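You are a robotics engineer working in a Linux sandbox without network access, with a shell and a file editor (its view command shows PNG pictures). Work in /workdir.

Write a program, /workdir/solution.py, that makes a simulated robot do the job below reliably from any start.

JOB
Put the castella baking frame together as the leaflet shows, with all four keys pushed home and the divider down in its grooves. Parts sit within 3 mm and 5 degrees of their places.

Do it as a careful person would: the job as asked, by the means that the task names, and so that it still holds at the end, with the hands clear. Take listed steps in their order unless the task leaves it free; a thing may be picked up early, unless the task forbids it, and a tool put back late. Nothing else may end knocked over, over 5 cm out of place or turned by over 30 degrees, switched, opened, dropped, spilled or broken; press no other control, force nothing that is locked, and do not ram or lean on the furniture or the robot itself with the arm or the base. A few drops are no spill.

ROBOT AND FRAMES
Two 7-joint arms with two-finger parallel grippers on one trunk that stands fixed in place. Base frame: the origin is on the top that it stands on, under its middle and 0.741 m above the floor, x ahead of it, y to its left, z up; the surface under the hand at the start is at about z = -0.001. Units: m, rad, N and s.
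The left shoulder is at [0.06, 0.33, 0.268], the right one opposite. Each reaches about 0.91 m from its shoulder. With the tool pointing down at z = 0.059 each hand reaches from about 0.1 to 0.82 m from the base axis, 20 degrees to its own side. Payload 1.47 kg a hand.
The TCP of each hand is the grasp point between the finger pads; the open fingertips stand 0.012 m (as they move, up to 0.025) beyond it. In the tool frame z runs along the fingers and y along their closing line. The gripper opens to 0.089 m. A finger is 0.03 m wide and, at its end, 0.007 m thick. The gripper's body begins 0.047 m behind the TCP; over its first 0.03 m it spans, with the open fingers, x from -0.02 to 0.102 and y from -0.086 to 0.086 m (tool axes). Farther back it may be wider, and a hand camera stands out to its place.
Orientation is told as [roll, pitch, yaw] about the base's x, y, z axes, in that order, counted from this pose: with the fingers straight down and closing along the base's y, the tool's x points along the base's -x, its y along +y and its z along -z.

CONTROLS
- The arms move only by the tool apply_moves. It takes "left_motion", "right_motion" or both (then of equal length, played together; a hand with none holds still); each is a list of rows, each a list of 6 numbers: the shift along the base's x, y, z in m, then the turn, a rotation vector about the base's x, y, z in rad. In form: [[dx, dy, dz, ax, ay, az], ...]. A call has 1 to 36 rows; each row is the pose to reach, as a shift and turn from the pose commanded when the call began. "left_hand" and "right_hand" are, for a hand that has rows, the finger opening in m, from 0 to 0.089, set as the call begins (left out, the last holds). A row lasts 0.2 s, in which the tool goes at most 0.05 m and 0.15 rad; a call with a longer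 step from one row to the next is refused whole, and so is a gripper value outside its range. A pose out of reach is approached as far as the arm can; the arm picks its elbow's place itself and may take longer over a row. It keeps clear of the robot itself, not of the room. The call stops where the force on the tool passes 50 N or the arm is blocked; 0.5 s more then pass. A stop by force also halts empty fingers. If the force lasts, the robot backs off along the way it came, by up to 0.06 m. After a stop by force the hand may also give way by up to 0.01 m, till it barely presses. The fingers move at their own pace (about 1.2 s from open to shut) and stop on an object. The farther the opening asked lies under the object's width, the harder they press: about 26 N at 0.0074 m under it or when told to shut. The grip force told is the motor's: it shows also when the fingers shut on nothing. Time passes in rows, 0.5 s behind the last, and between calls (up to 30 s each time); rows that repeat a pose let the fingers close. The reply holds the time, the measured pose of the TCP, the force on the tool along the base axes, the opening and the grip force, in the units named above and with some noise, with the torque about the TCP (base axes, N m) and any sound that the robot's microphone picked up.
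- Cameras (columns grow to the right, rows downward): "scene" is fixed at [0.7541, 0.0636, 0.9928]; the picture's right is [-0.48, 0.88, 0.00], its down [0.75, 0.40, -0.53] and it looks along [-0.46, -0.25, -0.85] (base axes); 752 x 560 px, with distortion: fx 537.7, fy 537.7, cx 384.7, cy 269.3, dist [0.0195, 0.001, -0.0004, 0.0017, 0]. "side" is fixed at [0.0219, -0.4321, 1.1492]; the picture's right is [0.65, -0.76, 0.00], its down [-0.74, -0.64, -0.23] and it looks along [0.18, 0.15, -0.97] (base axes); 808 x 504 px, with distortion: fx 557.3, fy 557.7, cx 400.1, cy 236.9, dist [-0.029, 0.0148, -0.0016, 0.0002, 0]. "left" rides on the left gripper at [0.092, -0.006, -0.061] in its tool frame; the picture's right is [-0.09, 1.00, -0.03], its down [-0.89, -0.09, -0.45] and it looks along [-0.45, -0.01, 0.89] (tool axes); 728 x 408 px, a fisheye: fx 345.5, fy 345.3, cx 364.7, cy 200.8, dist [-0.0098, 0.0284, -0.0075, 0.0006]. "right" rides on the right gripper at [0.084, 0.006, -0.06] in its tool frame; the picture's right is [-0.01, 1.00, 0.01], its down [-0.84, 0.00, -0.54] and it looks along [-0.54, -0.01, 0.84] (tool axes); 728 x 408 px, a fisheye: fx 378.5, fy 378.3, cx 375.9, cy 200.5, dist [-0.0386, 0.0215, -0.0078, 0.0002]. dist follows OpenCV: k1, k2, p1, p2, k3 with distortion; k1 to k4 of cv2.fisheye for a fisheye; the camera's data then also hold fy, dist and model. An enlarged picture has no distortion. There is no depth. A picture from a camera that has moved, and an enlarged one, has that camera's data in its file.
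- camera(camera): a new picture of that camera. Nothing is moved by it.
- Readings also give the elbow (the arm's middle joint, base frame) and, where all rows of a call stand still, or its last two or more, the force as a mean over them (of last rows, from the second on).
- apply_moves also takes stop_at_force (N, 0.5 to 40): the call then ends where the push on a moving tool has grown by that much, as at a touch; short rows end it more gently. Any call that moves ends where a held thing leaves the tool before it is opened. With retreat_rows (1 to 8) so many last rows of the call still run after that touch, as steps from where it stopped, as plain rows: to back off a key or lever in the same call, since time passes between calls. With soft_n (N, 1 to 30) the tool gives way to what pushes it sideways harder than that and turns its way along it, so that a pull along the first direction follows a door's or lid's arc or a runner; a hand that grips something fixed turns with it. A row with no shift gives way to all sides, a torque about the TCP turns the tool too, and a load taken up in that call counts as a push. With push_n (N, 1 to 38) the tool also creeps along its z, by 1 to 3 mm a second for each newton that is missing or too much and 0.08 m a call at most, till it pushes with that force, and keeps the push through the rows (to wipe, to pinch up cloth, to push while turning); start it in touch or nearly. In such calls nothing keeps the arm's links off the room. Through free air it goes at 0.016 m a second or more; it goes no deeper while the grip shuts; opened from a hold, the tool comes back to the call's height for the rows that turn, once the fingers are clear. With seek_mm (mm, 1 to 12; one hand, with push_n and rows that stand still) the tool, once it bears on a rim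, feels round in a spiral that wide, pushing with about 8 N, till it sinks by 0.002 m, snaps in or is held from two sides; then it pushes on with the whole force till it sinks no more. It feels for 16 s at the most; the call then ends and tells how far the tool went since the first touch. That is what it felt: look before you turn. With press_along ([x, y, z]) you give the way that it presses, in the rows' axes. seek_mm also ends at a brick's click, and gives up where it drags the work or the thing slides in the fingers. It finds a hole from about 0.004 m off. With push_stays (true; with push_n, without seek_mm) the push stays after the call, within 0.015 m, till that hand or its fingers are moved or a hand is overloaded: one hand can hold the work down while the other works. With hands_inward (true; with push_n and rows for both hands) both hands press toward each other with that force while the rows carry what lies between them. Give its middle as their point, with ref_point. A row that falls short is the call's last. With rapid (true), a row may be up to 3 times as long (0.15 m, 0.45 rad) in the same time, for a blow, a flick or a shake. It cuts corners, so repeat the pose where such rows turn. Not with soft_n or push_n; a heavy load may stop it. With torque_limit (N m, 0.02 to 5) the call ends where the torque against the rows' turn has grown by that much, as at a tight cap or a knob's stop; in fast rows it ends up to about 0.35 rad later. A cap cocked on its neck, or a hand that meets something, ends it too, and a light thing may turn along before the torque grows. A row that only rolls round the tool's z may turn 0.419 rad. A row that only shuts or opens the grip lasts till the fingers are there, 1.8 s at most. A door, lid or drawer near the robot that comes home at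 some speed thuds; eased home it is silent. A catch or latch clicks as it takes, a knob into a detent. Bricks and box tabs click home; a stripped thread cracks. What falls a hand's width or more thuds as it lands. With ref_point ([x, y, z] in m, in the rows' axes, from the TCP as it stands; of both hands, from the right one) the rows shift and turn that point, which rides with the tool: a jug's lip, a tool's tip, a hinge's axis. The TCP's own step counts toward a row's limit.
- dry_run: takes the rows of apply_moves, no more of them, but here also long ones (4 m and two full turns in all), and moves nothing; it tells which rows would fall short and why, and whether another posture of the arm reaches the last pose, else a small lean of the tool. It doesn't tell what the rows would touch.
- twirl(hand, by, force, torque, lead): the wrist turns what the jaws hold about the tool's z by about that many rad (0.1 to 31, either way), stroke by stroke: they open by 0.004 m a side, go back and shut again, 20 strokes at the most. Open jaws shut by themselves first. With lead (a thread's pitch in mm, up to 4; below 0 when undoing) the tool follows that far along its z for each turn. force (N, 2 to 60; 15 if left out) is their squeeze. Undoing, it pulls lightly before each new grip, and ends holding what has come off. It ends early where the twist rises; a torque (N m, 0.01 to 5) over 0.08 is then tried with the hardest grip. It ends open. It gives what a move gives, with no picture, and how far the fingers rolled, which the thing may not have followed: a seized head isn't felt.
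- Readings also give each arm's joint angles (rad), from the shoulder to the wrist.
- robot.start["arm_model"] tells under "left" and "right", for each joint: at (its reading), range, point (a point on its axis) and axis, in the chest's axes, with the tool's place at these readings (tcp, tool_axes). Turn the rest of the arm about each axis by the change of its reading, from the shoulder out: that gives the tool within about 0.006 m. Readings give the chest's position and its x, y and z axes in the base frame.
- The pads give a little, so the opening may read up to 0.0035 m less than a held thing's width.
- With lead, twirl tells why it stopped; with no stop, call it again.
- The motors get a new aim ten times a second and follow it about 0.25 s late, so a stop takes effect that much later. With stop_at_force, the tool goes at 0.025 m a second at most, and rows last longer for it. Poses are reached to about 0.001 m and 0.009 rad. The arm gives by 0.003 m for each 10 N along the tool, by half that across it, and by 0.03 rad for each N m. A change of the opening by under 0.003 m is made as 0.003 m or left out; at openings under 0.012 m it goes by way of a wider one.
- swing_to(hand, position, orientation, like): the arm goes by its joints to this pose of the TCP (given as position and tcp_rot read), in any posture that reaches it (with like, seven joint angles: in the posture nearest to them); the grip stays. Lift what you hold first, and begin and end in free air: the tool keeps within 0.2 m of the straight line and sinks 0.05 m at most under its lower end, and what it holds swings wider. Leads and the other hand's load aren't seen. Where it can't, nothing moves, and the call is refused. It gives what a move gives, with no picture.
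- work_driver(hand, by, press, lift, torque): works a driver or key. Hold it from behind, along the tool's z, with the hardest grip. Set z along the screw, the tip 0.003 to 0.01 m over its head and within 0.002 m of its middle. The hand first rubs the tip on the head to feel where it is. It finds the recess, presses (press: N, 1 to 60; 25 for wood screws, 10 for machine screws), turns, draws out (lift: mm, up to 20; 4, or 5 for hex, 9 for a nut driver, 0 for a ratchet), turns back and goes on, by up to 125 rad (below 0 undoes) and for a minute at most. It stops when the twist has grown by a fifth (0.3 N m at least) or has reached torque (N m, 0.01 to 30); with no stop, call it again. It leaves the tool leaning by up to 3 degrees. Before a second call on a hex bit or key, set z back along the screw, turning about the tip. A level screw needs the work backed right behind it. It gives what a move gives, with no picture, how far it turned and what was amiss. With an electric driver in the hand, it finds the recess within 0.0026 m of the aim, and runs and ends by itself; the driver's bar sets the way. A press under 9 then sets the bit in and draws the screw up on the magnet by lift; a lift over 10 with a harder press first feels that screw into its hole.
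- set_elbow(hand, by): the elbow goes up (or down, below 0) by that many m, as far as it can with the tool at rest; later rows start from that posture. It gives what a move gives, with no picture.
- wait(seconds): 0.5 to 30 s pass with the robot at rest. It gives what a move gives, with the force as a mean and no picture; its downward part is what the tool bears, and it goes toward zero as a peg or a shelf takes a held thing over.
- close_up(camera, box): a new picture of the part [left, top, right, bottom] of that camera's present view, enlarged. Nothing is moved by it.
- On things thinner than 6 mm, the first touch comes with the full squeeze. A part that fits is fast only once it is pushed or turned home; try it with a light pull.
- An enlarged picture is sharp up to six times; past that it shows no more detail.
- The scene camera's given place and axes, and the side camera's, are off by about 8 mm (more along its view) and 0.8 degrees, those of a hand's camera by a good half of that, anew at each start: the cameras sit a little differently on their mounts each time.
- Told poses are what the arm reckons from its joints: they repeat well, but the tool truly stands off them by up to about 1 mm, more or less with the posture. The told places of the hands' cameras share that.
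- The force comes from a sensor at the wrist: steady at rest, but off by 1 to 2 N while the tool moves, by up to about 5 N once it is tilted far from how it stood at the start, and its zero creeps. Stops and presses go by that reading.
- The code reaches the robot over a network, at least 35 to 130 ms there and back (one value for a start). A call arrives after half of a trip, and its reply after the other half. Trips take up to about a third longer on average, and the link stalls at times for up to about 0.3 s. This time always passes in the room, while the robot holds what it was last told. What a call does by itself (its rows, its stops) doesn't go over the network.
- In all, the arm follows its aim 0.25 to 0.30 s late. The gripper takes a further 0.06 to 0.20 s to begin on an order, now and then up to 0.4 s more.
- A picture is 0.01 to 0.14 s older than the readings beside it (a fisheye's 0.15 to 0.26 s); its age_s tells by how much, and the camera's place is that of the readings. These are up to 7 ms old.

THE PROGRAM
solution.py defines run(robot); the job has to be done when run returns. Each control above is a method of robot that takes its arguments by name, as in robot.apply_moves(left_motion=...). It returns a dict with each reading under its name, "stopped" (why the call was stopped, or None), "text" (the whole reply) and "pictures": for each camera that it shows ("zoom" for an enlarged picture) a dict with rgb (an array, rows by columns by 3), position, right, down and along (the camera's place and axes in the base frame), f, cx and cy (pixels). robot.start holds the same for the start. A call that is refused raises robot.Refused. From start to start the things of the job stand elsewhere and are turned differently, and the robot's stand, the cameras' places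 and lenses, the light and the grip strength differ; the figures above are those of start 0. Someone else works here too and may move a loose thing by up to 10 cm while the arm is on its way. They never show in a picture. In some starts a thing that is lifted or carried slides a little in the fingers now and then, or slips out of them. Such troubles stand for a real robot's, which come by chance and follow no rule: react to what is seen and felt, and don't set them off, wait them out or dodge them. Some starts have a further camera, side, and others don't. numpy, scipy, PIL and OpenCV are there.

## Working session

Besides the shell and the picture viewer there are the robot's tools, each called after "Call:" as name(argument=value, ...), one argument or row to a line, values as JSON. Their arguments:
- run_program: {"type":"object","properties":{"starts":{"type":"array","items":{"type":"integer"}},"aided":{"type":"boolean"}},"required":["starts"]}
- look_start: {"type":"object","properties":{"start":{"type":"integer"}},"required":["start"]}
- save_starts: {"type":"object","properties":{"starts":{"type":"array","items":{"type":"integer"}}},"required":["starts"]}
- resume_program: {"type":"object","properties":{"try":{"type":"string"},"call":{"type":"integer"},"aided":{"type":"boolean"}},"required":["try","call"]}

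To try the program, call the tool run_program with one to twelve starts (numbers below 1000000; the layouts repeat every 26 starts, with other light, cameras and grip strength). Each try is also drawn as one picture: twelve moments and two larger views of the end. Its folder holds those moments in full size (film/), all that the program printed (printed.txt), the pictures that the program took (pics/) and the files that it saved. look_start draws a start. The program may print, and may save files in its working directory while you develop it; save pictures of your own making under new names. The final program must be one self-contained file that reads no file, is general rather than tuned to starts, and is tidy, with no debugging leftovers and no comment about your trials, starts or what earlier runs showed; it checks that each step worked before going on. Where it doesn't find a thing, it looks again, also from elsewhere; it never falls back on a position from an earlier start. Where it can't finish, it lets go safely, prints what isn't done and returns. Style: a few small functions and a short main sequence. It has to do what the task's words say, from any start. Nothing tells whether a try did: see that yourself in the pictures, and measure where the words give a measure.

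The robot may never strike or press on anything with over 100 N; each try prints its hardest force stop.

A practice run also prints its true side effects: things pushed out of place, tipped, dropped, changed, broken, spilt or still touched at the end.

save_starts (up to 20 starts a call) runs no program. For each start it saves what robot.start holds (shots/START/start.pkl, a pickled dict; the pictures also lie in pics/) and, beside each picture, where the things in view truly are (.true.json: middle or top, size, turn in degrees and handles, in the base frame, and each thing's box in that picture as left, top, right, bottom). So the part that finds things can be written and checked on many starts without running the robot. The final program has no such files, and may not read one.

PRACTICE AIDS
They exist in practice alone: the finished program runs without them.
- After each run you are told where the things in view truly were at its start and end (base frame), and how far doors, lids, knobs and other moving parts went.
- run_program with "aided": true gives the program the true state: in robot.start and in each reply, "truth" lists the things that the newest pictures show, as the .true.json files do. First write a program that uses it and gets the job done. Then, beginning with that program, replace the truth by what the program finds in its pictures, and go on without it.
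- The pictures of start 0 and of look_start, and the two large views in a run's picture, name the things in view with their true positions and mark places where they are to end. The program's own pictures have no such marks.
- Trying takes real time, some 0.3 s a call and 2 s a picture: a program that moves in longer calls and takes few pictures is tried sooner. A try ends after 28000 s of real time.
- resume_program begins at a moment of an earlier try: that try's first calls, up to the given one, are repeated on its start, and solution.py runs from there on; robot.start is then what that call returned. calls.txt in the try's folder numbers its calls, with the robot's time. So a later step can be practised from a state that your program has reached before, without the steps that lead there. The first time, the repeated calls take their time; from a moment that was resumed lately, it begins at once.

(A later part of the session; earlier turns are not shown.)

Call:
run_program(
  starts=[1],
)

```text
start 1: the program crashed; ended at 42 s after 15 calls; force stops 0; side effects: none; picture: runs/009_start1/film.png
truly, at the start (base frame, m): long frame side middle [0.539, -0.056, 0.045], turned -160.0 degrees; short frame end middle [0.327, -0.065, 0.045], turned -8.0 degrees; long frame side middle [0.904, -0.153, 0.045], turned -9.0 degrees; loaf divider middle [0.282, -0.075, 0.045], turned 162.0 degrees; frame key middle [0.2, -0.142, 0.059], turned 2.0 degrees; frame key middle [0.203, -0.085, 0.059], turned 15.0 degrees; short frame end middle [0.734, -0.07, 0.045], turned -17.0 degrees; frame key middle [0.188, -0.03, 0.059], turned 15.0 degrees; frame key middle [0.172, 0.025, 0.059], turned 15.0 degrees; leaflet middle [0.527, -0.336, 0.133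], turned 178.0 degrees; key holder middle [0.196, -0.061, 0.035], turned 15.0 degrees; green prep board middle [0.537, -0.056, 0.006], turned 178.0 degrees
truly, at the end (base frame, m): long frame side middle [0.539, -0.056, 0.045], turned -160.0 degrees; short frame end middle [0.327, -0.065, 0.045], turned -8.0 degrees; long frame side middle [0.904, -0.153, 0.045], turned -9.0 degrees; loaf divider middle [0.282, -0.075, 0.045], turned 162.0 degrees; frame key middle [0.2, -0.142, 0.059], turned 2.0 degrees; frame key middle [0.203, -0.085, 0.059], turned 15.0 degrees; short frame end middle [0.734, -0.07, 0.045], turned -17.0 degrees; frame key middle [0.188, -0.03, 0.059], turned 15.0 degrees; frame key middle [0.172, 0.025, 0.059], turned 15.0 degrees; green prep board middle [0.537, -0.056, 0.006], turned 178.0 degrees; leaflet middle [0.527, -0.336, 0.133], turned 178.0 degrees
truly, parts that move: bag sealer power button slides from 0 (shut) to 4 (open) mm: -0 at the start, -0 to -0 on the way, -0 at the end; bag sealer arm turns from 0 (shut) to 24 (open) degrees: -0 at the start, -0 to -0 on the way, -0 at the end
right [ 0.35 -0.17  0.36] [-0.046  0.066  0.009] -2.65 [ 1.07 -0.56 -0.41  2.14 -0.21  1.52 -2.42]
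left [0.39 0.07 0.33] [ 0.001  0.003 -0.   ] 2.46 [ 0.63 -0.21  0.04  1.97  0.01  1.38 -2.47]
left [0.74 0.03 0.32] [0.001 0.006 0.001] 1.84 [ 0.29  0.68 -0.04  1.02  0.64  1.12 -1.96]
left [ 0.57 -0.08  0.34] [0.007 0.01  0.001] 1.31 [ 0.82  0.36 -0.19  1.36  0.12  1.09 -1.37]
left [ 0.5  -0.03  0.37] [-0.002 -0.003 -0.   ] 0.11 [ 0.89 -0.07 -0.23  1.9   0.11  0.83 -0.12]
left [ 0.48 -0.02  0.35] [0.009 0.012 0.001] -1.14 [ 0.94  0.24 -0.32  1.4   0.12  1.49  1.08]
left [ 0.25 -0.04  0.37] [-0.001 -0.    -0.   ] -2.36 [ 1.25 -0.01 -0.07  1.63 -0.14  1.74  2.39]
right [ 0.73 -0.19  0.33] [-0.013  0.082  0.031] -2.14 [ 2.6  -0.82 -2.09  1.1  -0.16  1.22 -1.91]
Traceback (most recent call last):
  File "solution.py", line 629, in run
    scan(cell,h,T,.34,.31); h.park()
    ~~~~^^^^^^^^^^^^^^^^^^
  File "solution.py", line 610, in scan
    hand.travel(viewpoint(hand, target, distance, dislike, lowest))
    ~~~~~~~~~~~^^^^^^^^^^^^^^^^^^^^^^^^^^^^^^^^^^^^^^^^^^^^^^^^^^^^
  File "solution.py", line 479, in travel
    raise Setback(f"the {self.name} hand did not arrive ({stopped})")
<run_path>.Setback: the right hand did not arrive (None)
```

```bash
cd /workdir; ls; ls dev tmp runs; cat dev/build.sh; cat dev/p1_geometry.py
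```

```text
dev
pics
runs
shots
solution.py
start0
tmp
dev:
build.sh
p1_geometry.py
p2_views.py
p3_robot.py
x1.py
x2.py
x3.py
x4.py
x_base.py

runs:
003_start1
004_start19
006_start19
007_start19
008_start19
009_start1

tmp:
a.jpg
a.png
col.py
lay.png
lay.py
lay2.png
m0.jpg
m12.jpg
m18.jpg
m24.jpg
m6.jpg
measure.py
mont.py
tb.py
tile.py
#!/bin/bash
# usage: build.sh [extra files]  -> solution.py
cd /workdir; cat dev/p[0-9]_*.py "$@" | grep -v '^from p[0-9]_' > solution.py
"""Puts the castella baking frame together: a side, both ends, the other side, four keys, the divider.

Parts are found by fitting their edges to the pictures, which also calibrates the cameras.
Every move is checked beforehand against a box model of the arms and the bench, and every
step is checked afterwards by looking.
"""
import itertools

import cv2
import numpy as np
from scipy.spatial.transform import Rotation

X, Y, Z = np.eye(3)
NIL = np.zeros(3)
MM = 0.001
inv, norm = np.linalg.inv, np.linalg.norm


class Setback(Exception):
    """A step did not go as planned, so it has to be planned again from what is seen now."""


# ---------------------------------------------------------------- poses and boxes

def unit(v):
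    return v / (norm(v, axis=-1, keepdims=True) + 1e-12)


def dot(a, b):
    return (a * b).sum(-1)


def pose(at=NIL, turn=NIL):
    """4 x 4 poses from places and rotation vectors."""
    at, turn = np.broadcast_arrays(np.asarray(at, float), np.asarray(turn, float))
    axes = Rotation.from_rotvec(turn.reshape(-1, 3).copy()).as_matrix().reshape(at.shape + (3,))
    return framed(at, *np.moveaxis(axes, -1, 0))


def framed(at, x, y, z):
    """4 x 4 poses from places and axes."""
    top = np.stack(np.broadcast_arrays(x, y, z, at), -1)
    return np.concatenate([top, np.broadcast_to([0, 0, 0, 1.0], top.shape[:-2] + (1, 4))], -2)


def place(T):
    return T[..., :3, 3]


def axis(T, k):
    return T[..., :3, k]


def apply(T, points):
    return points @ T[..., :3, :3].swapaxes(-1, -2) + place(T)[..., None, :]


def moved(T, shift=NIL, turn=NIL):
    """T shifted, and turned about its own origin, in base axes."""
    result = pose(shift, turn) @ T
    result[..., :3, 3] = place(T) + shift
    return result


def change(a, b):
    """The shift and turn that take pose a to the poses b."""
    turn = Rotation.from_matrix(b[..., :3, :3] @ a[..., :3, :3].swapaxes(-1, -2)).as_rotvec()
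    return np.concatenate([place(b) - place(a), turn], -1)


def boxes(*spans):
    """Boxes (three axes, middle, half sizes) from spans x0, x1, y0, y1, z0, z1 in mm."""
    spans = np.reshape(spans, (-1, 3, 2)) * MM
    axes = np.broadcast_to(np.eye(3), (len(spans), 3, 3))
    return np.concatenate([axes, spans.mean(2)[:, None], np.ptp(spans, axis=2)[:, None] / 2], 1)


def placed(T, solid, scale=1.0):
    """The boxes of a solid at each of the poses T."""
    result = (solid * np.c_[[1, 1, 1, scale, scale]]) @ T[..., None, :3, :3].swapaxes(-1, -2)
    result[..., 3, :] += place(T)[..., None, :]
    result[..., 4, :] = solid[:, 4] * scale
    return result


def grown(solid, margin):
    return solid + np.c_[[0, 0, 0, 0, margin]]


def separation(a, b):
    """How far apart boxes are, pair by pair, along their best separating axis."""
    crossed = np.cross(a[:, :3, None], b[:, None, :3]).reshape(-1, 9, 3)
    crossed = np.where(norm(crossed, axis=2, keepdims=True) > 0.01, unit(crossed), Z)
    ways = np.concatenate([a[:, :3], b[:, :3], crossed], 1)
    spread = sum(abs(ways @ c[:, :3].swapaxes(1, 2)) @ c[:, 4, :, None] for c in (a, b))
    return (abs(ways @ (a[:, 3] - b[:, 3])[..., None]) - spread).max(axis=(1, 2))


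def gap(solids, others, enough=0.03):
    """The clearance, up to `enough`, between each of the solids and the other boxes."""
    own = solids.reshape(-1, 5, 3)
    reach, other_reach = ((abs(c[:, :3]) * c[:, 4, :, None]).sum(1) for c in (own, others))
    near = abs(own[:, None, 3] - others[:, 3]) - reach[:, None] - other_reach < enough
    i, j = np.nonzero(near.all(2))
    result = np.full(len(own), float(enough))
    np.minimum.at(result, i, separation(own[i], others[j]))
    return result.reshape(solids.shape[:-2]).min(-1)


def first_hit(eye, rays, solid):
    """How far each ray from the eye goes before it enters one of the boxes."""
    start = dot(solid[:, :3], (eye - solid[:, 3])[:, None]).astype(np.float32)
    half = (solid[:, 4] - 0.02 * MM).astype(np.float32)
    enter, leave = -np.inf, np.inf
    for k in range(3):
        pace = (1 / (rays @ solid[:, k].T + 1e-9)).astype(np.float32)
        middle, span = -start[:, k] * pace, half[:, k] * abs(pace)
        enter, leave = np.maximum(enter, middle - span), np.minimum(leave, middle + span)
    return np.where((enter < leave) & (enter > 0), enter, np.inf).min(1, initial=np.inf)


# ---------------------------------------------------------------- the parts' shapes

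def ring(points):
    return list(zip(points, points[1:] + points[:1]))


def loft(*rings):
    """The edges of a solid that runs through these rings of points."""
    rails = [edge for a, b in zip(rings, rings[1:]) for edge in zip(a, b)]
    return ring(rings[0]) + ring(rings[-1]) + rails


def level_ring(x0, x1, y, z):
    return [(x0, -y, z), (x1, -y, z), (x1, y, z), (x0, y, z)]


def both_ends(edges):
    return edges + [[(-x, y, z) for x, y, z in edge] for edge in edges]


class Shape:
    """A part at its nominal size, given in mm: x runs along it, y through it and z up."""

    def __init__(self, name, edges, bulk, solid=None, alike=(), similar=(), spacing=7):
        self.name = name
        self.bulk = boxes(*bulk)                    # its outline; the first box is the one to grip
        self.solid = boxes(*(solid or bulk))        # with its holes
        self.half = (abs(self.bulk[:, 3]) + self.bulk[:, 4]).max(0)
        self.alike = pose(turn=np.pi * np.array([NIL, *alike]))         # half turns that change nothing
        self.similar = pose(turn=np.pi * np.array([NIL, *similar]))     # half turns that change little
        points, tangents = [], []
        for a, b in np.array(edges, float):
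            count = max(2, round(norm(b - a) / spacing))
            points += [a + (b - a) * (k + 1) / (count + 1) for k in range(count)]
            tangents += [unit(b - a)] * count
        self.points, self.tangents = np.array(points) * MM, np.array(tangents)
        cloud = np.random.default_rng(0).uniform(-1, 1, (400, 3)) * self.half
        inside = (abs(cloud[:, None] - self.solid[:, 3]) < self.solid[:, 4] - MM).all(2).any(1)
        self.inside = cloud[inside][:40]


def side_shape():
    outline = [(-133, -9), (133, -9), (133, 9), (5.6, 9), (5.6, 3.1), (-5.6, 3.1), (-5.6, 9), (-133, 9)]
    mortise = [(90.25, -15.8), (109.75, -15.8), (109.75, 15.8), (90.25, 15.8)]
    edges = loft(*([(x, y, z) for x, y in outline] for z in (-35, 35)))
    edges += both_ends(loft(*([(x, y, z) for x, z in mortise] for y in (-9, 9))))
    solid = [(-6, 6, -9, 3.1, -35, 35)]
    for s in (-1, 1):
        solid += [(5.6 * s, 90.25 * s, -9, 9, -35, 35), (109.75 * s, 133 * s, -9, 9, -35, 35),
                  (90 * s, 110 * s, -9, 9, 15.8, 35), (90 * s, 110 * s, -9, 9, -35, -15.8)]
    return Shape("long side", edges, [(-133, 133, -9, 9, -35, 35)], solid, alike=[Y], similar=[Z])


def end_shape():
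    def section(x, y, z):
        return [(x, -y, -z), (x, y, -z), (x, y, z), (x, -y, z)]

    edges = loft(section(99.5, 9, 15.2), section(103.5, 7, 13.2))[4:]
    for s in (-1, 1):
        edges += ring(level_ring(72.4, 84, 4.35, 15.2 * s)) + [[(55, -9, 35 * s), (55, 9, 35 * s)]]
        for y in (-9, 9):
            steps = [(0, y, 35 * s), (55, y, 35 * s), (55, y, 15.2 * s), (99.5, y, 15.2 * s)]
            edges += list(zip(steps, steps[1:]))
    body = (-55, 55, -9, 9, -35, 35)
    solid = [body] + [(-99.5 - 2 * c, 99.5 + 2 * c, c - 9, 9 - c, c - 15.2, 15.2 - c) for c in (0, 1, 2)]
    return Shape("short end", both_ends(edges), [body, (-103.5, 103.5, -9, 9, -15.2, 15.2)], solid,
                 alike=[X, Y, Z], spacing=5)


def divider_shape():
    rings = [level_ring(c - 60.8, 60.8 - c, 5 - c, z) for c, z in ((1.2, -35), (0, -32), (0, 32), (1.2, 35))]
    solid = [(-60.8, 60.8, -5, 5, -32, 32), (-59.6, 59.6, -3.8, 3.8, -35, 35)]
    return Shape("divider", loft(*rings[1:3]) + ring(rings[0]) + ring(rings[3]), [(-60.8, 60.8, -5, 5, -35, 35)],
                 solid, alike=[X, Y, Z], spacing=6)


def key_shape():
    """The shank is flush with the head on the -x side, which goes against the frame."""
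    head, shank = (-10.7, 10.7, -6.7, 6.7, -2.4, 42.6), (-11, -1, -4, 4, -42.9, -2.4)
    edges = loft(level_ring(-10.7, 10.7, 6.7, -2.4), level_ring(-10.7, 10.7, 6.7, 42.6))
    edges += loft(level_ring(-11, -1, 4, -2.7), level_ring(-11, -1, 4, -18),
                  level_ring(-11, -4.1, 4, -38.5), level_ring(-10, -5, 2.85, -42.9))[4:]
    solid = [head, (-11, -1, -4, 4, -18, -2), (-11, -2.6, -4, 4, -28, -2), (-11, -4.1, -4, 4, -38.5, -2),
             (-10, -5, -2.85, 2.85, -42.9, -2)]
    return Shape("key", edges, [head, shank], solid, similar=[Z], spacing=3.5)


def holder_shape():
    edges = loft(level_ring(-107, 107, 12, -18), level_ring(-107, 107, 12, 24))
    block = (-107, 107, -12, 12, -18, 24)
    return Shape("key holder", edges, [block, (-125, 125, -31, 31, -24, -18)], [block], alike=[Z])


SIDE, END, DIVIDER, KEY, HOLDER = side_shape(), end_shape(), divider_shape(), key_shape(), holder_shape()
```

```bash
cd /workdir; cat dev/p2_views.py; cat dev/p3_robot.py; cat dev/x4.py
```

```text
from p1_geometry import *


# ---------------------------------------------------------------- cameras and pictures

class Camera:
    """What has been learnt about one camera: how it sits off its told pose, and its colour cast."""

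    def __init__(self, name):
        self.name, self.error, self.tint = name, np.zeros(6), None


class View:
    """One picture, with the boxes of the robot and of the parts as they stood when it was taken."""

    def __init__(self, camera, picture, screens):
        self.camera, self.lens, self.error = camera, picture, np.zeros(6)
        rough = framed(*(np.array(picture[k], float) for k in ("position", "right", "down", "along")))
        self.told = pose(place(rough), Rotation.from_matrix(rough[:3, :3]).as_rotvec())
        self.screens = screens
        self.focal = np.array([picture["f"], picture.get("fy", picture["f"])])
        self.middle = np.array([picture["cx"], picture["cy"]]) - 0.5
        self.rgb = cv2.GaussianBlur(picture["rgb"].astype(np.float32), (0, 0), 0.7)
        self.size = np.array(self.rgb.shape[1::-1])
        level = np.log(cv2.GaussianBlur(self.rgb, (0, 0), 0.8) + 8)
        self.chroma = level[..., :2] - level[..., 1:]
        self.wood = None

    @property
    def T(self):
        error = self.camera.error + self.error
        return self.told @ pose(error[:3], error[3:])

    def radius(self, angle):
        """How far from the picture's middle a ray at this angle to the lens axis lands."""
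        k = self.lens.get("dist", np.zeros(5))
        if self.lens.get("model") == "fisheye":
            return angle * np.polyval([k[3], k[2], k[1], k[0], 1], angle * angle)
        return np.tan(angle) * np.polyval([k[4], k[1], k[0], 1], np.tan(angle) ** 2)

    def project(self, points):
        """The pixels of these points, and which of them are in the picture."""
        T = self.T
        local = (points - place(T)) @ T[:3, :3]
        off = np.hypot(local[..., 0], local[..., 1]) + 1e-12
        angle = np.arctan2(off, local[..., 2])
        flat = local[..., :2] * (self.radius(np.minimum(angle, 1.1)) / off)[..., None]
        if self.lens.get("model") == "radial":
            skew = np.array(self.lens["dist"][3:1:-1])
            flat = flat * (1 + 2 * flat @ skew)[..., None] + skew * dot(flat, flat)[..., None]
        pixels = flat * self.focal + self.middle
        return pixels, (angle < 0.98) & (pixels > 1).all(-1) & (pixels < self.size - 2).all(-1)

    def rays(self, step):
        """The direction of every step-th pixel."""
        pixels = np.dstack(np.meshgrid(*(np.arange(0, n, step) for n in self.size)))
        flat, angles = (pixels - self.middle) / self.focal, np.linspace(0, 1.1, 100)
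        angle = np.interp(norm(flat, axis=2), self.radius(angles), angles)[..., None]
        return np.dstack([unit(flat) * np.sin(angle), np.cos(angle)]) @ self.T[:3, :3].T

    def sees(self, points, solid=boxes()):
        """Which of the points are in the picture and hidden neither by the robot nor by the solid."""
        seen, eye = self.project(points)[1], place(self.T)
        rays = points[seen] - eye
        seen[seen] = first_hit(eye, unit(rays), np.concatenate([self.screens, solid])) > norm(rays, axis=1) - MM
        return seen

    def mark_wood(self, board_points):
        """Rates each pixel from 0 to 1 as wood, by its colour against the board's."""
        chroma = sample(self.chroma, self.project(board_points[self.sees(board_points)])[0])
        if self.camera.tint is None and len(chroma) > len(board_points) / 5:
            self.camera.tint = np.median(chroma[chroma[:, 0] < np.percentile(chroma[:, 0], 30) + 0.08], 0)
        tint = self.neutral() + [-0.1, 0.21] if self.camera.tint is None else self.camera.tint
        self.wood = np.clip(((self.chroma - tint) @ [1, 0.45] - 0.09) / 0.14, 0, 1).astype(np.float32)

    def neutral(self):
        pale = (norm(self.chroma - [0.03, 0.05], axis=2) < 0.2) & (self.rgb.max(2) < 250)
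        blue = self.rgb[..., 2][pale]
        return np.median(self.chroma[pale][blue >= np.percentile(blue, 75)], 0) if pale.any() else np.zeros(2)

    def green(self):
        chroma = cv2.GaussianBlur(self.chroma, (0, 0), 1.5) - self.neutral()
        return (chroma @ [-2, 1] > 0.2) & (chroma[..., 0] < -0.02)


def sample(image, pixels):
    """The image's values at the nearest pixels."""
    column, row = np.moveaxis(np.rint(pixels).astype(int), -1, 0)
    return image[row.clip(0, image.shape[0] - 1), column.clip(0, image.shape[1] - 1)]


def find_board(views, level):
    """The pose of the green board's top, with x along it, and its half length and width."""
    cell = 0.005
    grid = np.dstack(np.broadcast_arrays(*np.meshgrid(np.arange(-0.2, 1.2, cell), np.arange(-1, 1, cell)), level))
    votes, looks = np.zeros((2,) + grid.shape[:2])
    for view in views:
        seen = view.sees(grid.reshape(-1, 3)).reshape(looks.shape)
        looks += seen
        votes += seen & sample(view.green(), view.project(grid)[0])
    mask = cv2.morphologyEx((votes > looks / 3.5).astype(np.uint8), cv2.MORPH_OPEN, np.ones((5, 5)))
    count, labels = cv2.connectedComponents(cv2.dilate(mask, np.ones((13, 13))))
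    if count < 2:
        raise Setback("the board is not in sight")
    cells = np.argwhere((labels == np.bincount(labels[mask > 0]).argmax()) & (mask > 0))
    points = grid[tuple(cells.T)]
    frames = pose(turn=Z * np.radians(np.arange(0, 180, 0.5))[:, None])
    spans = np.percentile(apply(inv(frames), points), [0.5, 99.5], axis=1)
    best = np.argmin(spans[1, :, 1] - spans[0, :, 1])
    return frames[best] @ pose(spans[:, best].mean(0)), np.ptp(spans[:, best, :2], axis=0) / 2 / 0.99
from p2_views import *


# ---------------------------------------------------------------- the robot and the bench

WIDEST = 0.089
ROW_SHIFT, ROW_TURN, MOST_ROWS = 0.03, 0.13, 36
PALM = boxes((-24, 24, -46, 46, -85, -47), (-38, 38, -48, 48, -205, -85), (20, 104, -22, 22, -115, -47),
             (-68, -30, -18, 18, -127, -81))
TRUNK = boxes((-110, 55, -65, 65, 0, 135), (-75, 25, -40, 40, 0, 1200))


def fingertip(opening):
    """How far the fingertips stand beyond the TCP."""
    return np.sqrt(0.055 ** 2 - (opening / 2 - 0.009) ** 2) - 0.030


def fingers(opening):
    """The fingers' pads, backs and knuckles as boxes in the tool frame."""
    y, z = opening / 2 / MM, fingertip(opening) / MM
    return boxes(*((-x, x, s * (y + inner), s * (y + outer), z - root, z - tip) for s in (-1, 1)
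                   for x, inner, outer, tip, root in ((15, 0, 6, 0, 43), (8, 0, 10.5, 5, 43),
                                                      (13, 0, 22, 42, 56), (13, 0, 42, 54, 80))))


class Dropped(Setback):
    """A part has left the fingers."""


class Part:
    def __init__(self, shape, T):
        self.shape, self.T = shape, T


class Hand:
    """One arm: its readings, a model of its posture and room, and its moves."""

    def __init__(self, cell, name):
        self.cell, self.name, self.load, self.hold = cell, name, None, None
        start = cell.reply
        model = start["arm_model"][name]
        chest = framed(np.array(start["chest position"]), *np.array(start["chest axes"]))
        self.shoulder, _, elbow, wrist, _, flange, tcp = apply(chest, np.array([*model["point"][1:], model["tcp"]]))
        self.upper, self.fore = norm(elbow - self.shoulder), norm(wrist - elbow)
        self.length = dot(tcp - wrist, unit(tcp - flange))
        self.crank = norm(np.cross(tcp - wrist, unit(tcp - flange)))
        self.aim = self.T
        self.bracket = inv(self.T) @ View(None, start["pictures"][name], None).told

    def reading(self, what):
        return np.array(self.cell.reply[f"{self.name}_{what}"], float)

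    @property
    def T(self):
        turn = Rotation.from_euler("xyz", self.reading("tcp_rot")).as_rotvec()
        return pose(self.reading("position"), turn) @ pose(turn=np.pi * Y)

    @property
    def opening(self):
        return float(self.reading("grip_width"))

    @property
    def other(self):
        return next(hand for hand in self.cell.hands if hand is not self)

    def posture(self, at, z):
        """Elbow, wrist and the direction of the wrist's crank, for a tool at `at` that points along z."""
        wrist = heel = at - self.length * z
        for _ in range(6):
            way = unit(wrist - self.shoulder)
            span = norm(wrist - self.shoulder, axis=-1, keepdims=True).clip(0.06, self.upper + self.fore - 1e-6)
            along = (self.upper ** 2 - self.fore ** 2 + span ** 2) / (2 * span)
            elbow = self.shoulder + along * way + np.sqrt(self.upper ** 2 - along ** 2) * unit(Z - way * way[..., 2:])
            crank = unit(np.cross(np.cross(z, wrist - elbow), z))
            wrist = heel - self.crank * crank
        return elbow, wrist, crank

    def spin(self, T):
        """The last joint's angle at these tool poses."""
        crank = self.posture(place(T), axis(T, 2))[2]
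        return np.arctan2(-dot(crank, axis(T, 1)), dot(crank, axis(T, 0)))

    def reaches(self, T):
        """Which tool poses the arm takes without being stretched, cramped or near a joint's limit."""
        elbow, wrist, _ = self.posture(place(T), axis(T, 2))
        out = wrist - self.shoulder
        bend = np.cross(unit(wrist - elbow), axis(T, 2))
        return ((norm(out, axis=-1) < self.upper + self.fore - 0.022) & (norm(out[..., :2], axis=-1) > 0.14)
                & (norm(bend, axis=-1) > 0.3) & (dot(unit(bend), unit(np.cross(Z, out))) > -0.2)
                & (dot(unit(wrist - elbow), axis(T, 2)) > -0.6) & (abs(self.spin(T)) < 2.85))

    def body(self, T, opening):
        """The boxes of fingers, gripper and arm at these tool poses."""
        elbow, wrist, crank = self.posture(place(T), axis(T, 2))
        hinge = np.cross(axis(T, 2), crank)
        solids = [placed(T, np.concatenate([fingers(opening), PALM]))]
        for a, b, across, half in ((wrist, wrist + self.crank * crank, hinge, (0.045, 0.05, 0.05)),
                                   (elbow, wrist, np.cross(Z, wrist - self.shoulder), (0.04, 0.075, 0.055)),
                                   (self.shoulder, elbow, np.cross(Z, wrist - self.shoulder), (0.055, 0.09, 0.06))):
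            x = unit(b - a)
            rows = x, unit(across), np.cross(x, unit(across)), (a + b) / 2, X * dot(b - a, x)[..., None] / 2 + half
            solids.append(np.stack(np.broadcast_arrays(*rows), -2)[..., None, :, :])
        return np.concatenate(solids, -3)

    def column(self):
        return placed(pose(self.shoulder), boxes((-65, 65, -65, 65, -270, -60)))

    def room(self, T, opening, skip=(), carried=None, alone=False):
        """The clearance at these tool poses; carried is a part and its pose in the tool frame."""
        cell = self.cell
        others = [cell.bulk(p for p in cell.parts if p not in skip), cell.furniture, TRUNK, self.other.column()]
        if not alone:
            others.append(self.other.body(self.other.T, self.other.opening))
        others, body = np.concatenate(others), self.body(T, opening)
        body[..., 4:, 4, :] += 3 * MM
        room = np.minimum(gap(body, np.concatenate([others, cell.ground])), gap(body[..., :-3, :, :], self.column()))
        if carried:
            room = np.minimum(room, gap(placed(T @ carried[1], carried[0].shape.bulk, cell.scale), others))
        return room

    def sweep(self, a, b):
        """Tool poses from a to b that keep off the shoulder and within the last joint's range."""
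        t = np.linspace(0, 1, 25)[:, None]
        at, z = place(a) + t * (place(b) - place(a)), unit(axis(a, 2) + t * (axis(b, 2) - axis(a, 2)))
        out = (at - self.shoulder) * [1, 1, 0]
        radius = norm(out, axis=1, keepdims=True)
        at += unit(out) * (min(radius[0, 0], radius[-1, 0], 0.3) - radius).clip(0)
        crank, spin = self.posture(at, z)[2], self.spin(a) + t * (self.spin(b) - self.spin(a))
        return framed(at, crank, np.cross(z, crank), z) @ pose(turn=spin * Z)

    def route(self, goal):
        """A clear way to the goal: up as far as needed, across and down."""
        ends = np.array([self.aim, goal])
        carried = (self.load, self.hold) if self.load else None

        def room(poses):
            return self.room(poses, self.opening, [self.load], carried)

        slack = np.minimum(room(ends), 0) - MM
        for height in place(ends)[:, 2].min() + np.arange(0, 0.36, 0.02):
            tops = [moved(T, Z * max(0, height - T[2, 3])) for T in ends]
            up, down = (line(T, top, 0.01) for T, top in zip(ends, tops))
            across = self.sweep(*tops)
            if room(across).min() > (0.022 if carried else 0.009) and room(up).min() > slack[0] \
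                    and room(down).min() > slack[1]:
                return [*up, *[up[-1]] * (len(up) > 2), *across, *[down[-1]] * (len(down) > 2), *down[::-1]]
        raise Setback(f"the {self.name} hand has no clear way")

    def travel(self, goal):
        """Takes the hand, and what it holds, through free air to the goal."""
        if norm(change(self.aim, goal)) > MM:
            stopped = self.follow(thinned(self.route(goal)))
            miss = change(self.T, goal)
            if stopped or norm(miss[:3]) > 0.004 or norm(miss[3:]) > 0.04:
                self.aim = self.T
                raise Setback(f"the {self.name} hand did not arrive ({stopped})")

    def glide(self, goal, step=0.015, **options):
        """Goes straight to the goal; returns why it stopped early, if it did."""
        return self.follow(line(self.aim, goal, step)[1:], **options)

    def set_opening(self, opening):
        self.follow([self.aim], **{f"{self.name}_hand": float(np.clip(opening, 0, WIDEST))})

    def follow(self, poses, **options):
        for first in range(0, len(poses), MOST_ROWS):
            chunk = np.array(poses[first:first + MOST_ROWS])
            rows = {f"{self.name}_motion": change(self.aim, chunk).tolist()}
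            self.cell.reply = self.cell.robot.apply_moves(**rows, **options)
            stopped = self.cell.reply["stopped"]
            self.aim = self.T if stopped else chunk[-1]
            self.track_load()
            if stopped:
                return stopped
        return None

    def track_load(self):
        if self.load:
            self.load.T = self.T @ self.hold
            if self.opening < 0.003:
                part, self.load = self.load, None
                self.cell.lose(part)
                raise Dropped(f"a {part.shape.name} slipped out of the {self.name} hand")

    def park(self):
        """Folds the arm away beside its own shoulder."""
        out = unit(X * 0.6 + Y * np.sign(self.shoulder[1]))
        spin = np.clip(self.spin(self.aim), -2.7, 2.7)
        self.travel(framed(self.shoulder + 0.27 * out + 0.09 * Z, out, np.cross(out, Z), -Z) @ pose(turn=spin * Z))


def line(a, b, step):
    """Evenly spaced poses from a to b."""
    way = change(a, b)
    t = np.linspace(0, 1, 2 + int(max(norm(way[:3]) / step, norm(way[3:]) / ROW_TURN)))[:, None]
    return moved(a, t * way[:3], t * way[3:])


def thinned(poses):
    """Rows along the poses, as long as a row may be; a pose that comes three times is a corner to halt at."""
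    rows, fine = [poses[0]], [T for a, b in zip(poses, poses[1:]) for T in line(a, b, ROW_SHIFT / 3)[1:]]
    for before, T, after in zip([poses[0]] + fine, fine, fine[1:]):
        way = change(rows[-1], after)
        if np.allclose(before, T) and np.allclose(T, after):
            rows += [T, T]
        elif norm(way[:3]) > ROW_SHIFT or norm(way[3:]) > ROW_TURN:
            rows.append(T)
    return rows[1:] + [poses[-1]] * 2


class Cell:
    """The robot and all that is known of the bench in front of it."""

    def __init__(self, robot):
        self.robot, self.reply = robot, robot.start
        self.hands = [Hand(self, "left"), Hand(self, "right")]
        self.cameras = {name: Camera(name) for name in robot.start["pictures"]}
        self.parts, self.lost = [], []
        self.scale, self.level = 1.0, 0.006
        self.board, self.board_half = None, None
        self.furniture = boxes()

    @property
    def ground(self):
        x, y = self.board_half / MM
        return placed(moved(self.board, Z * (self.level - self.board[2, 3])),
                      boxes((-x, x, -y, y, -50, 0), (-3000, 3000, -3000, 3000, -500, -11.5)))

    def on_board(self, points, margin=0.0):
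        return (abs(apply(inv(self.board), points)[..., :2]) < self.board_half - margin).all(-1)

    def bulk(self, parts):
        return np.concatenate([boxes()] + [placed(p.T, p.shape.bulk, self.scale) for p in parts])

    def solid(self, parts):
        return np.concatenate([boxes()] + [placed(p.T, p.shape.solid, self.scale) for p in parts])

    def of(self, shape):
        return [part for part in self.parts if part.shape is shape]

    def lose(self, part):
        self.parts.remove(part)
        self.lost.append(part)

    def view(self, name, picture):
        screens = [TRUNK]
        for hand in self.hands:
            own = hand.name == name
            screens += [hand.column(), placed(hand.T, fingers(hand.opening)) if own else hand.body(hand.T, hand.opening)]
        view = View(self.cameras[name], picture, np.concatenate(screens))
        if self.board is not None:
            self.mark_wood(view)
        return view

    def mark_wood(self, view):
        spots = np.random.default_rng(0).uniform(-0.9, 0.9, (600, 3)) * np.r_[self.board_half, 0]
        view.mark_wood(apply(self.board, spots))

    def picture(self, name):
        return self.view(name, self.robot.camera(camera=name)["pictures"][name])


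def viewpoint(hand, target, distance, dislike, lowest=0.0):
    """A free tool pose whose camera looks at the target; dislike rates tool and camera poses."""
    slants, headings, rolls, far = np.meshgrid(np.radians([0, 15, 30, 45, 60]), np.radians(np.arange(0, 360, 22.5)),
                                               np.radians(np.arange(0, 360, 22.5)), [1, 1.25, 1.6, 2.1])
    turns = [pose(turn=a.reshape(-1, 1) * k) for a, k in ((headings, Z), (np.pi + slants, Y), (rolls, Z))]
    eyes = pose(target) @ turns[0] @ turns[1] @ turns[2] @ pose(-Z * distance * far.reshape(-1, 1))
    tools = eyes @ inv(hand.bracket)
    lean = np.arccos(-tools[:, 2, 2].clip(-1, 1))
    cost = dislike(tools, eyes) + 0.6 * lean + 1.5 * far.ravel()
    usable = np.flatnonzero(hand.reaches(tools) & (lean < 0.8) & (tools[:, 2, 3] > lowest))
    for batch in np.array_split(usable[np.argsort(cost[usable])], len(usable) // 40 + 1):
        free = batch[hand.room(tools[batch], hand.opening, [hand.load]) > 0.025] if len(batch) else []
        if len(free):
            return tools[free[0]]
    raise Setback(f"the {hand.name} camera finds no place to look from")


def scan(cell, hand, targets, distance, lowest):
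    """Pictures of the targets, with the wrist turned further for each and from steep and slanted in turn."""
    views, spins = [], np.linspace(-2.4, 2.4, len(targets)) * (-1 if hand.spin(hand.aim) > 0 else 1)
    for target, spin, slant in zip(targets, spins, itertools.cycle((0.0, 0.7))):
        def dislike(tools, eyes):
            return abs(hand.spin(tools) - spin) + 1.5 * abs(np.arccos(-eyes[:, 2, 2].clip(-1, 1)) - slant)

        hand.travel(viewpoint(hand, target, distance, dislike, lowest))
        views.append(cell.picture(hand.name))
    return views
import pickle
def run(robot):
    cell=Cell(robot); log=[]
    raw=cell.view
    def view(n,p):
        log.append((n,p,{k:v for k,v in cell.reply.items() if k not in('pictures','truth')}))
        for h in cell.hands:
            if h.name==n: print(n,place(h.T).round(2),(h.posture(place(h.T),axis(h.T,2))[0]-h.reading('elbow')).round(3),round(float(h.spin(h.T)),2),h.reading('joint angles').round(2))
        return raw(n,p)
    cell.view=view
    V=[cell.view(n,p) for n,p in robot.start['pictures'].items()]
    cell.board,cell.board_half=find_board(V,cell.level)
    try:
        cell.hands[1].park()
        for h in cell.hands:
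            T=apply(cell.board,np.linspace(-.33,.33,5)[:,None]*X+Z*.04)
            scan(cell,h,T,.34,.31); h.park()
        for n in('scene','side'):
            if n in cell.cameras: cell.picture(n)
    finally:
        pickle.dump((robot.start,log),open('log.pkl','wb'))
```

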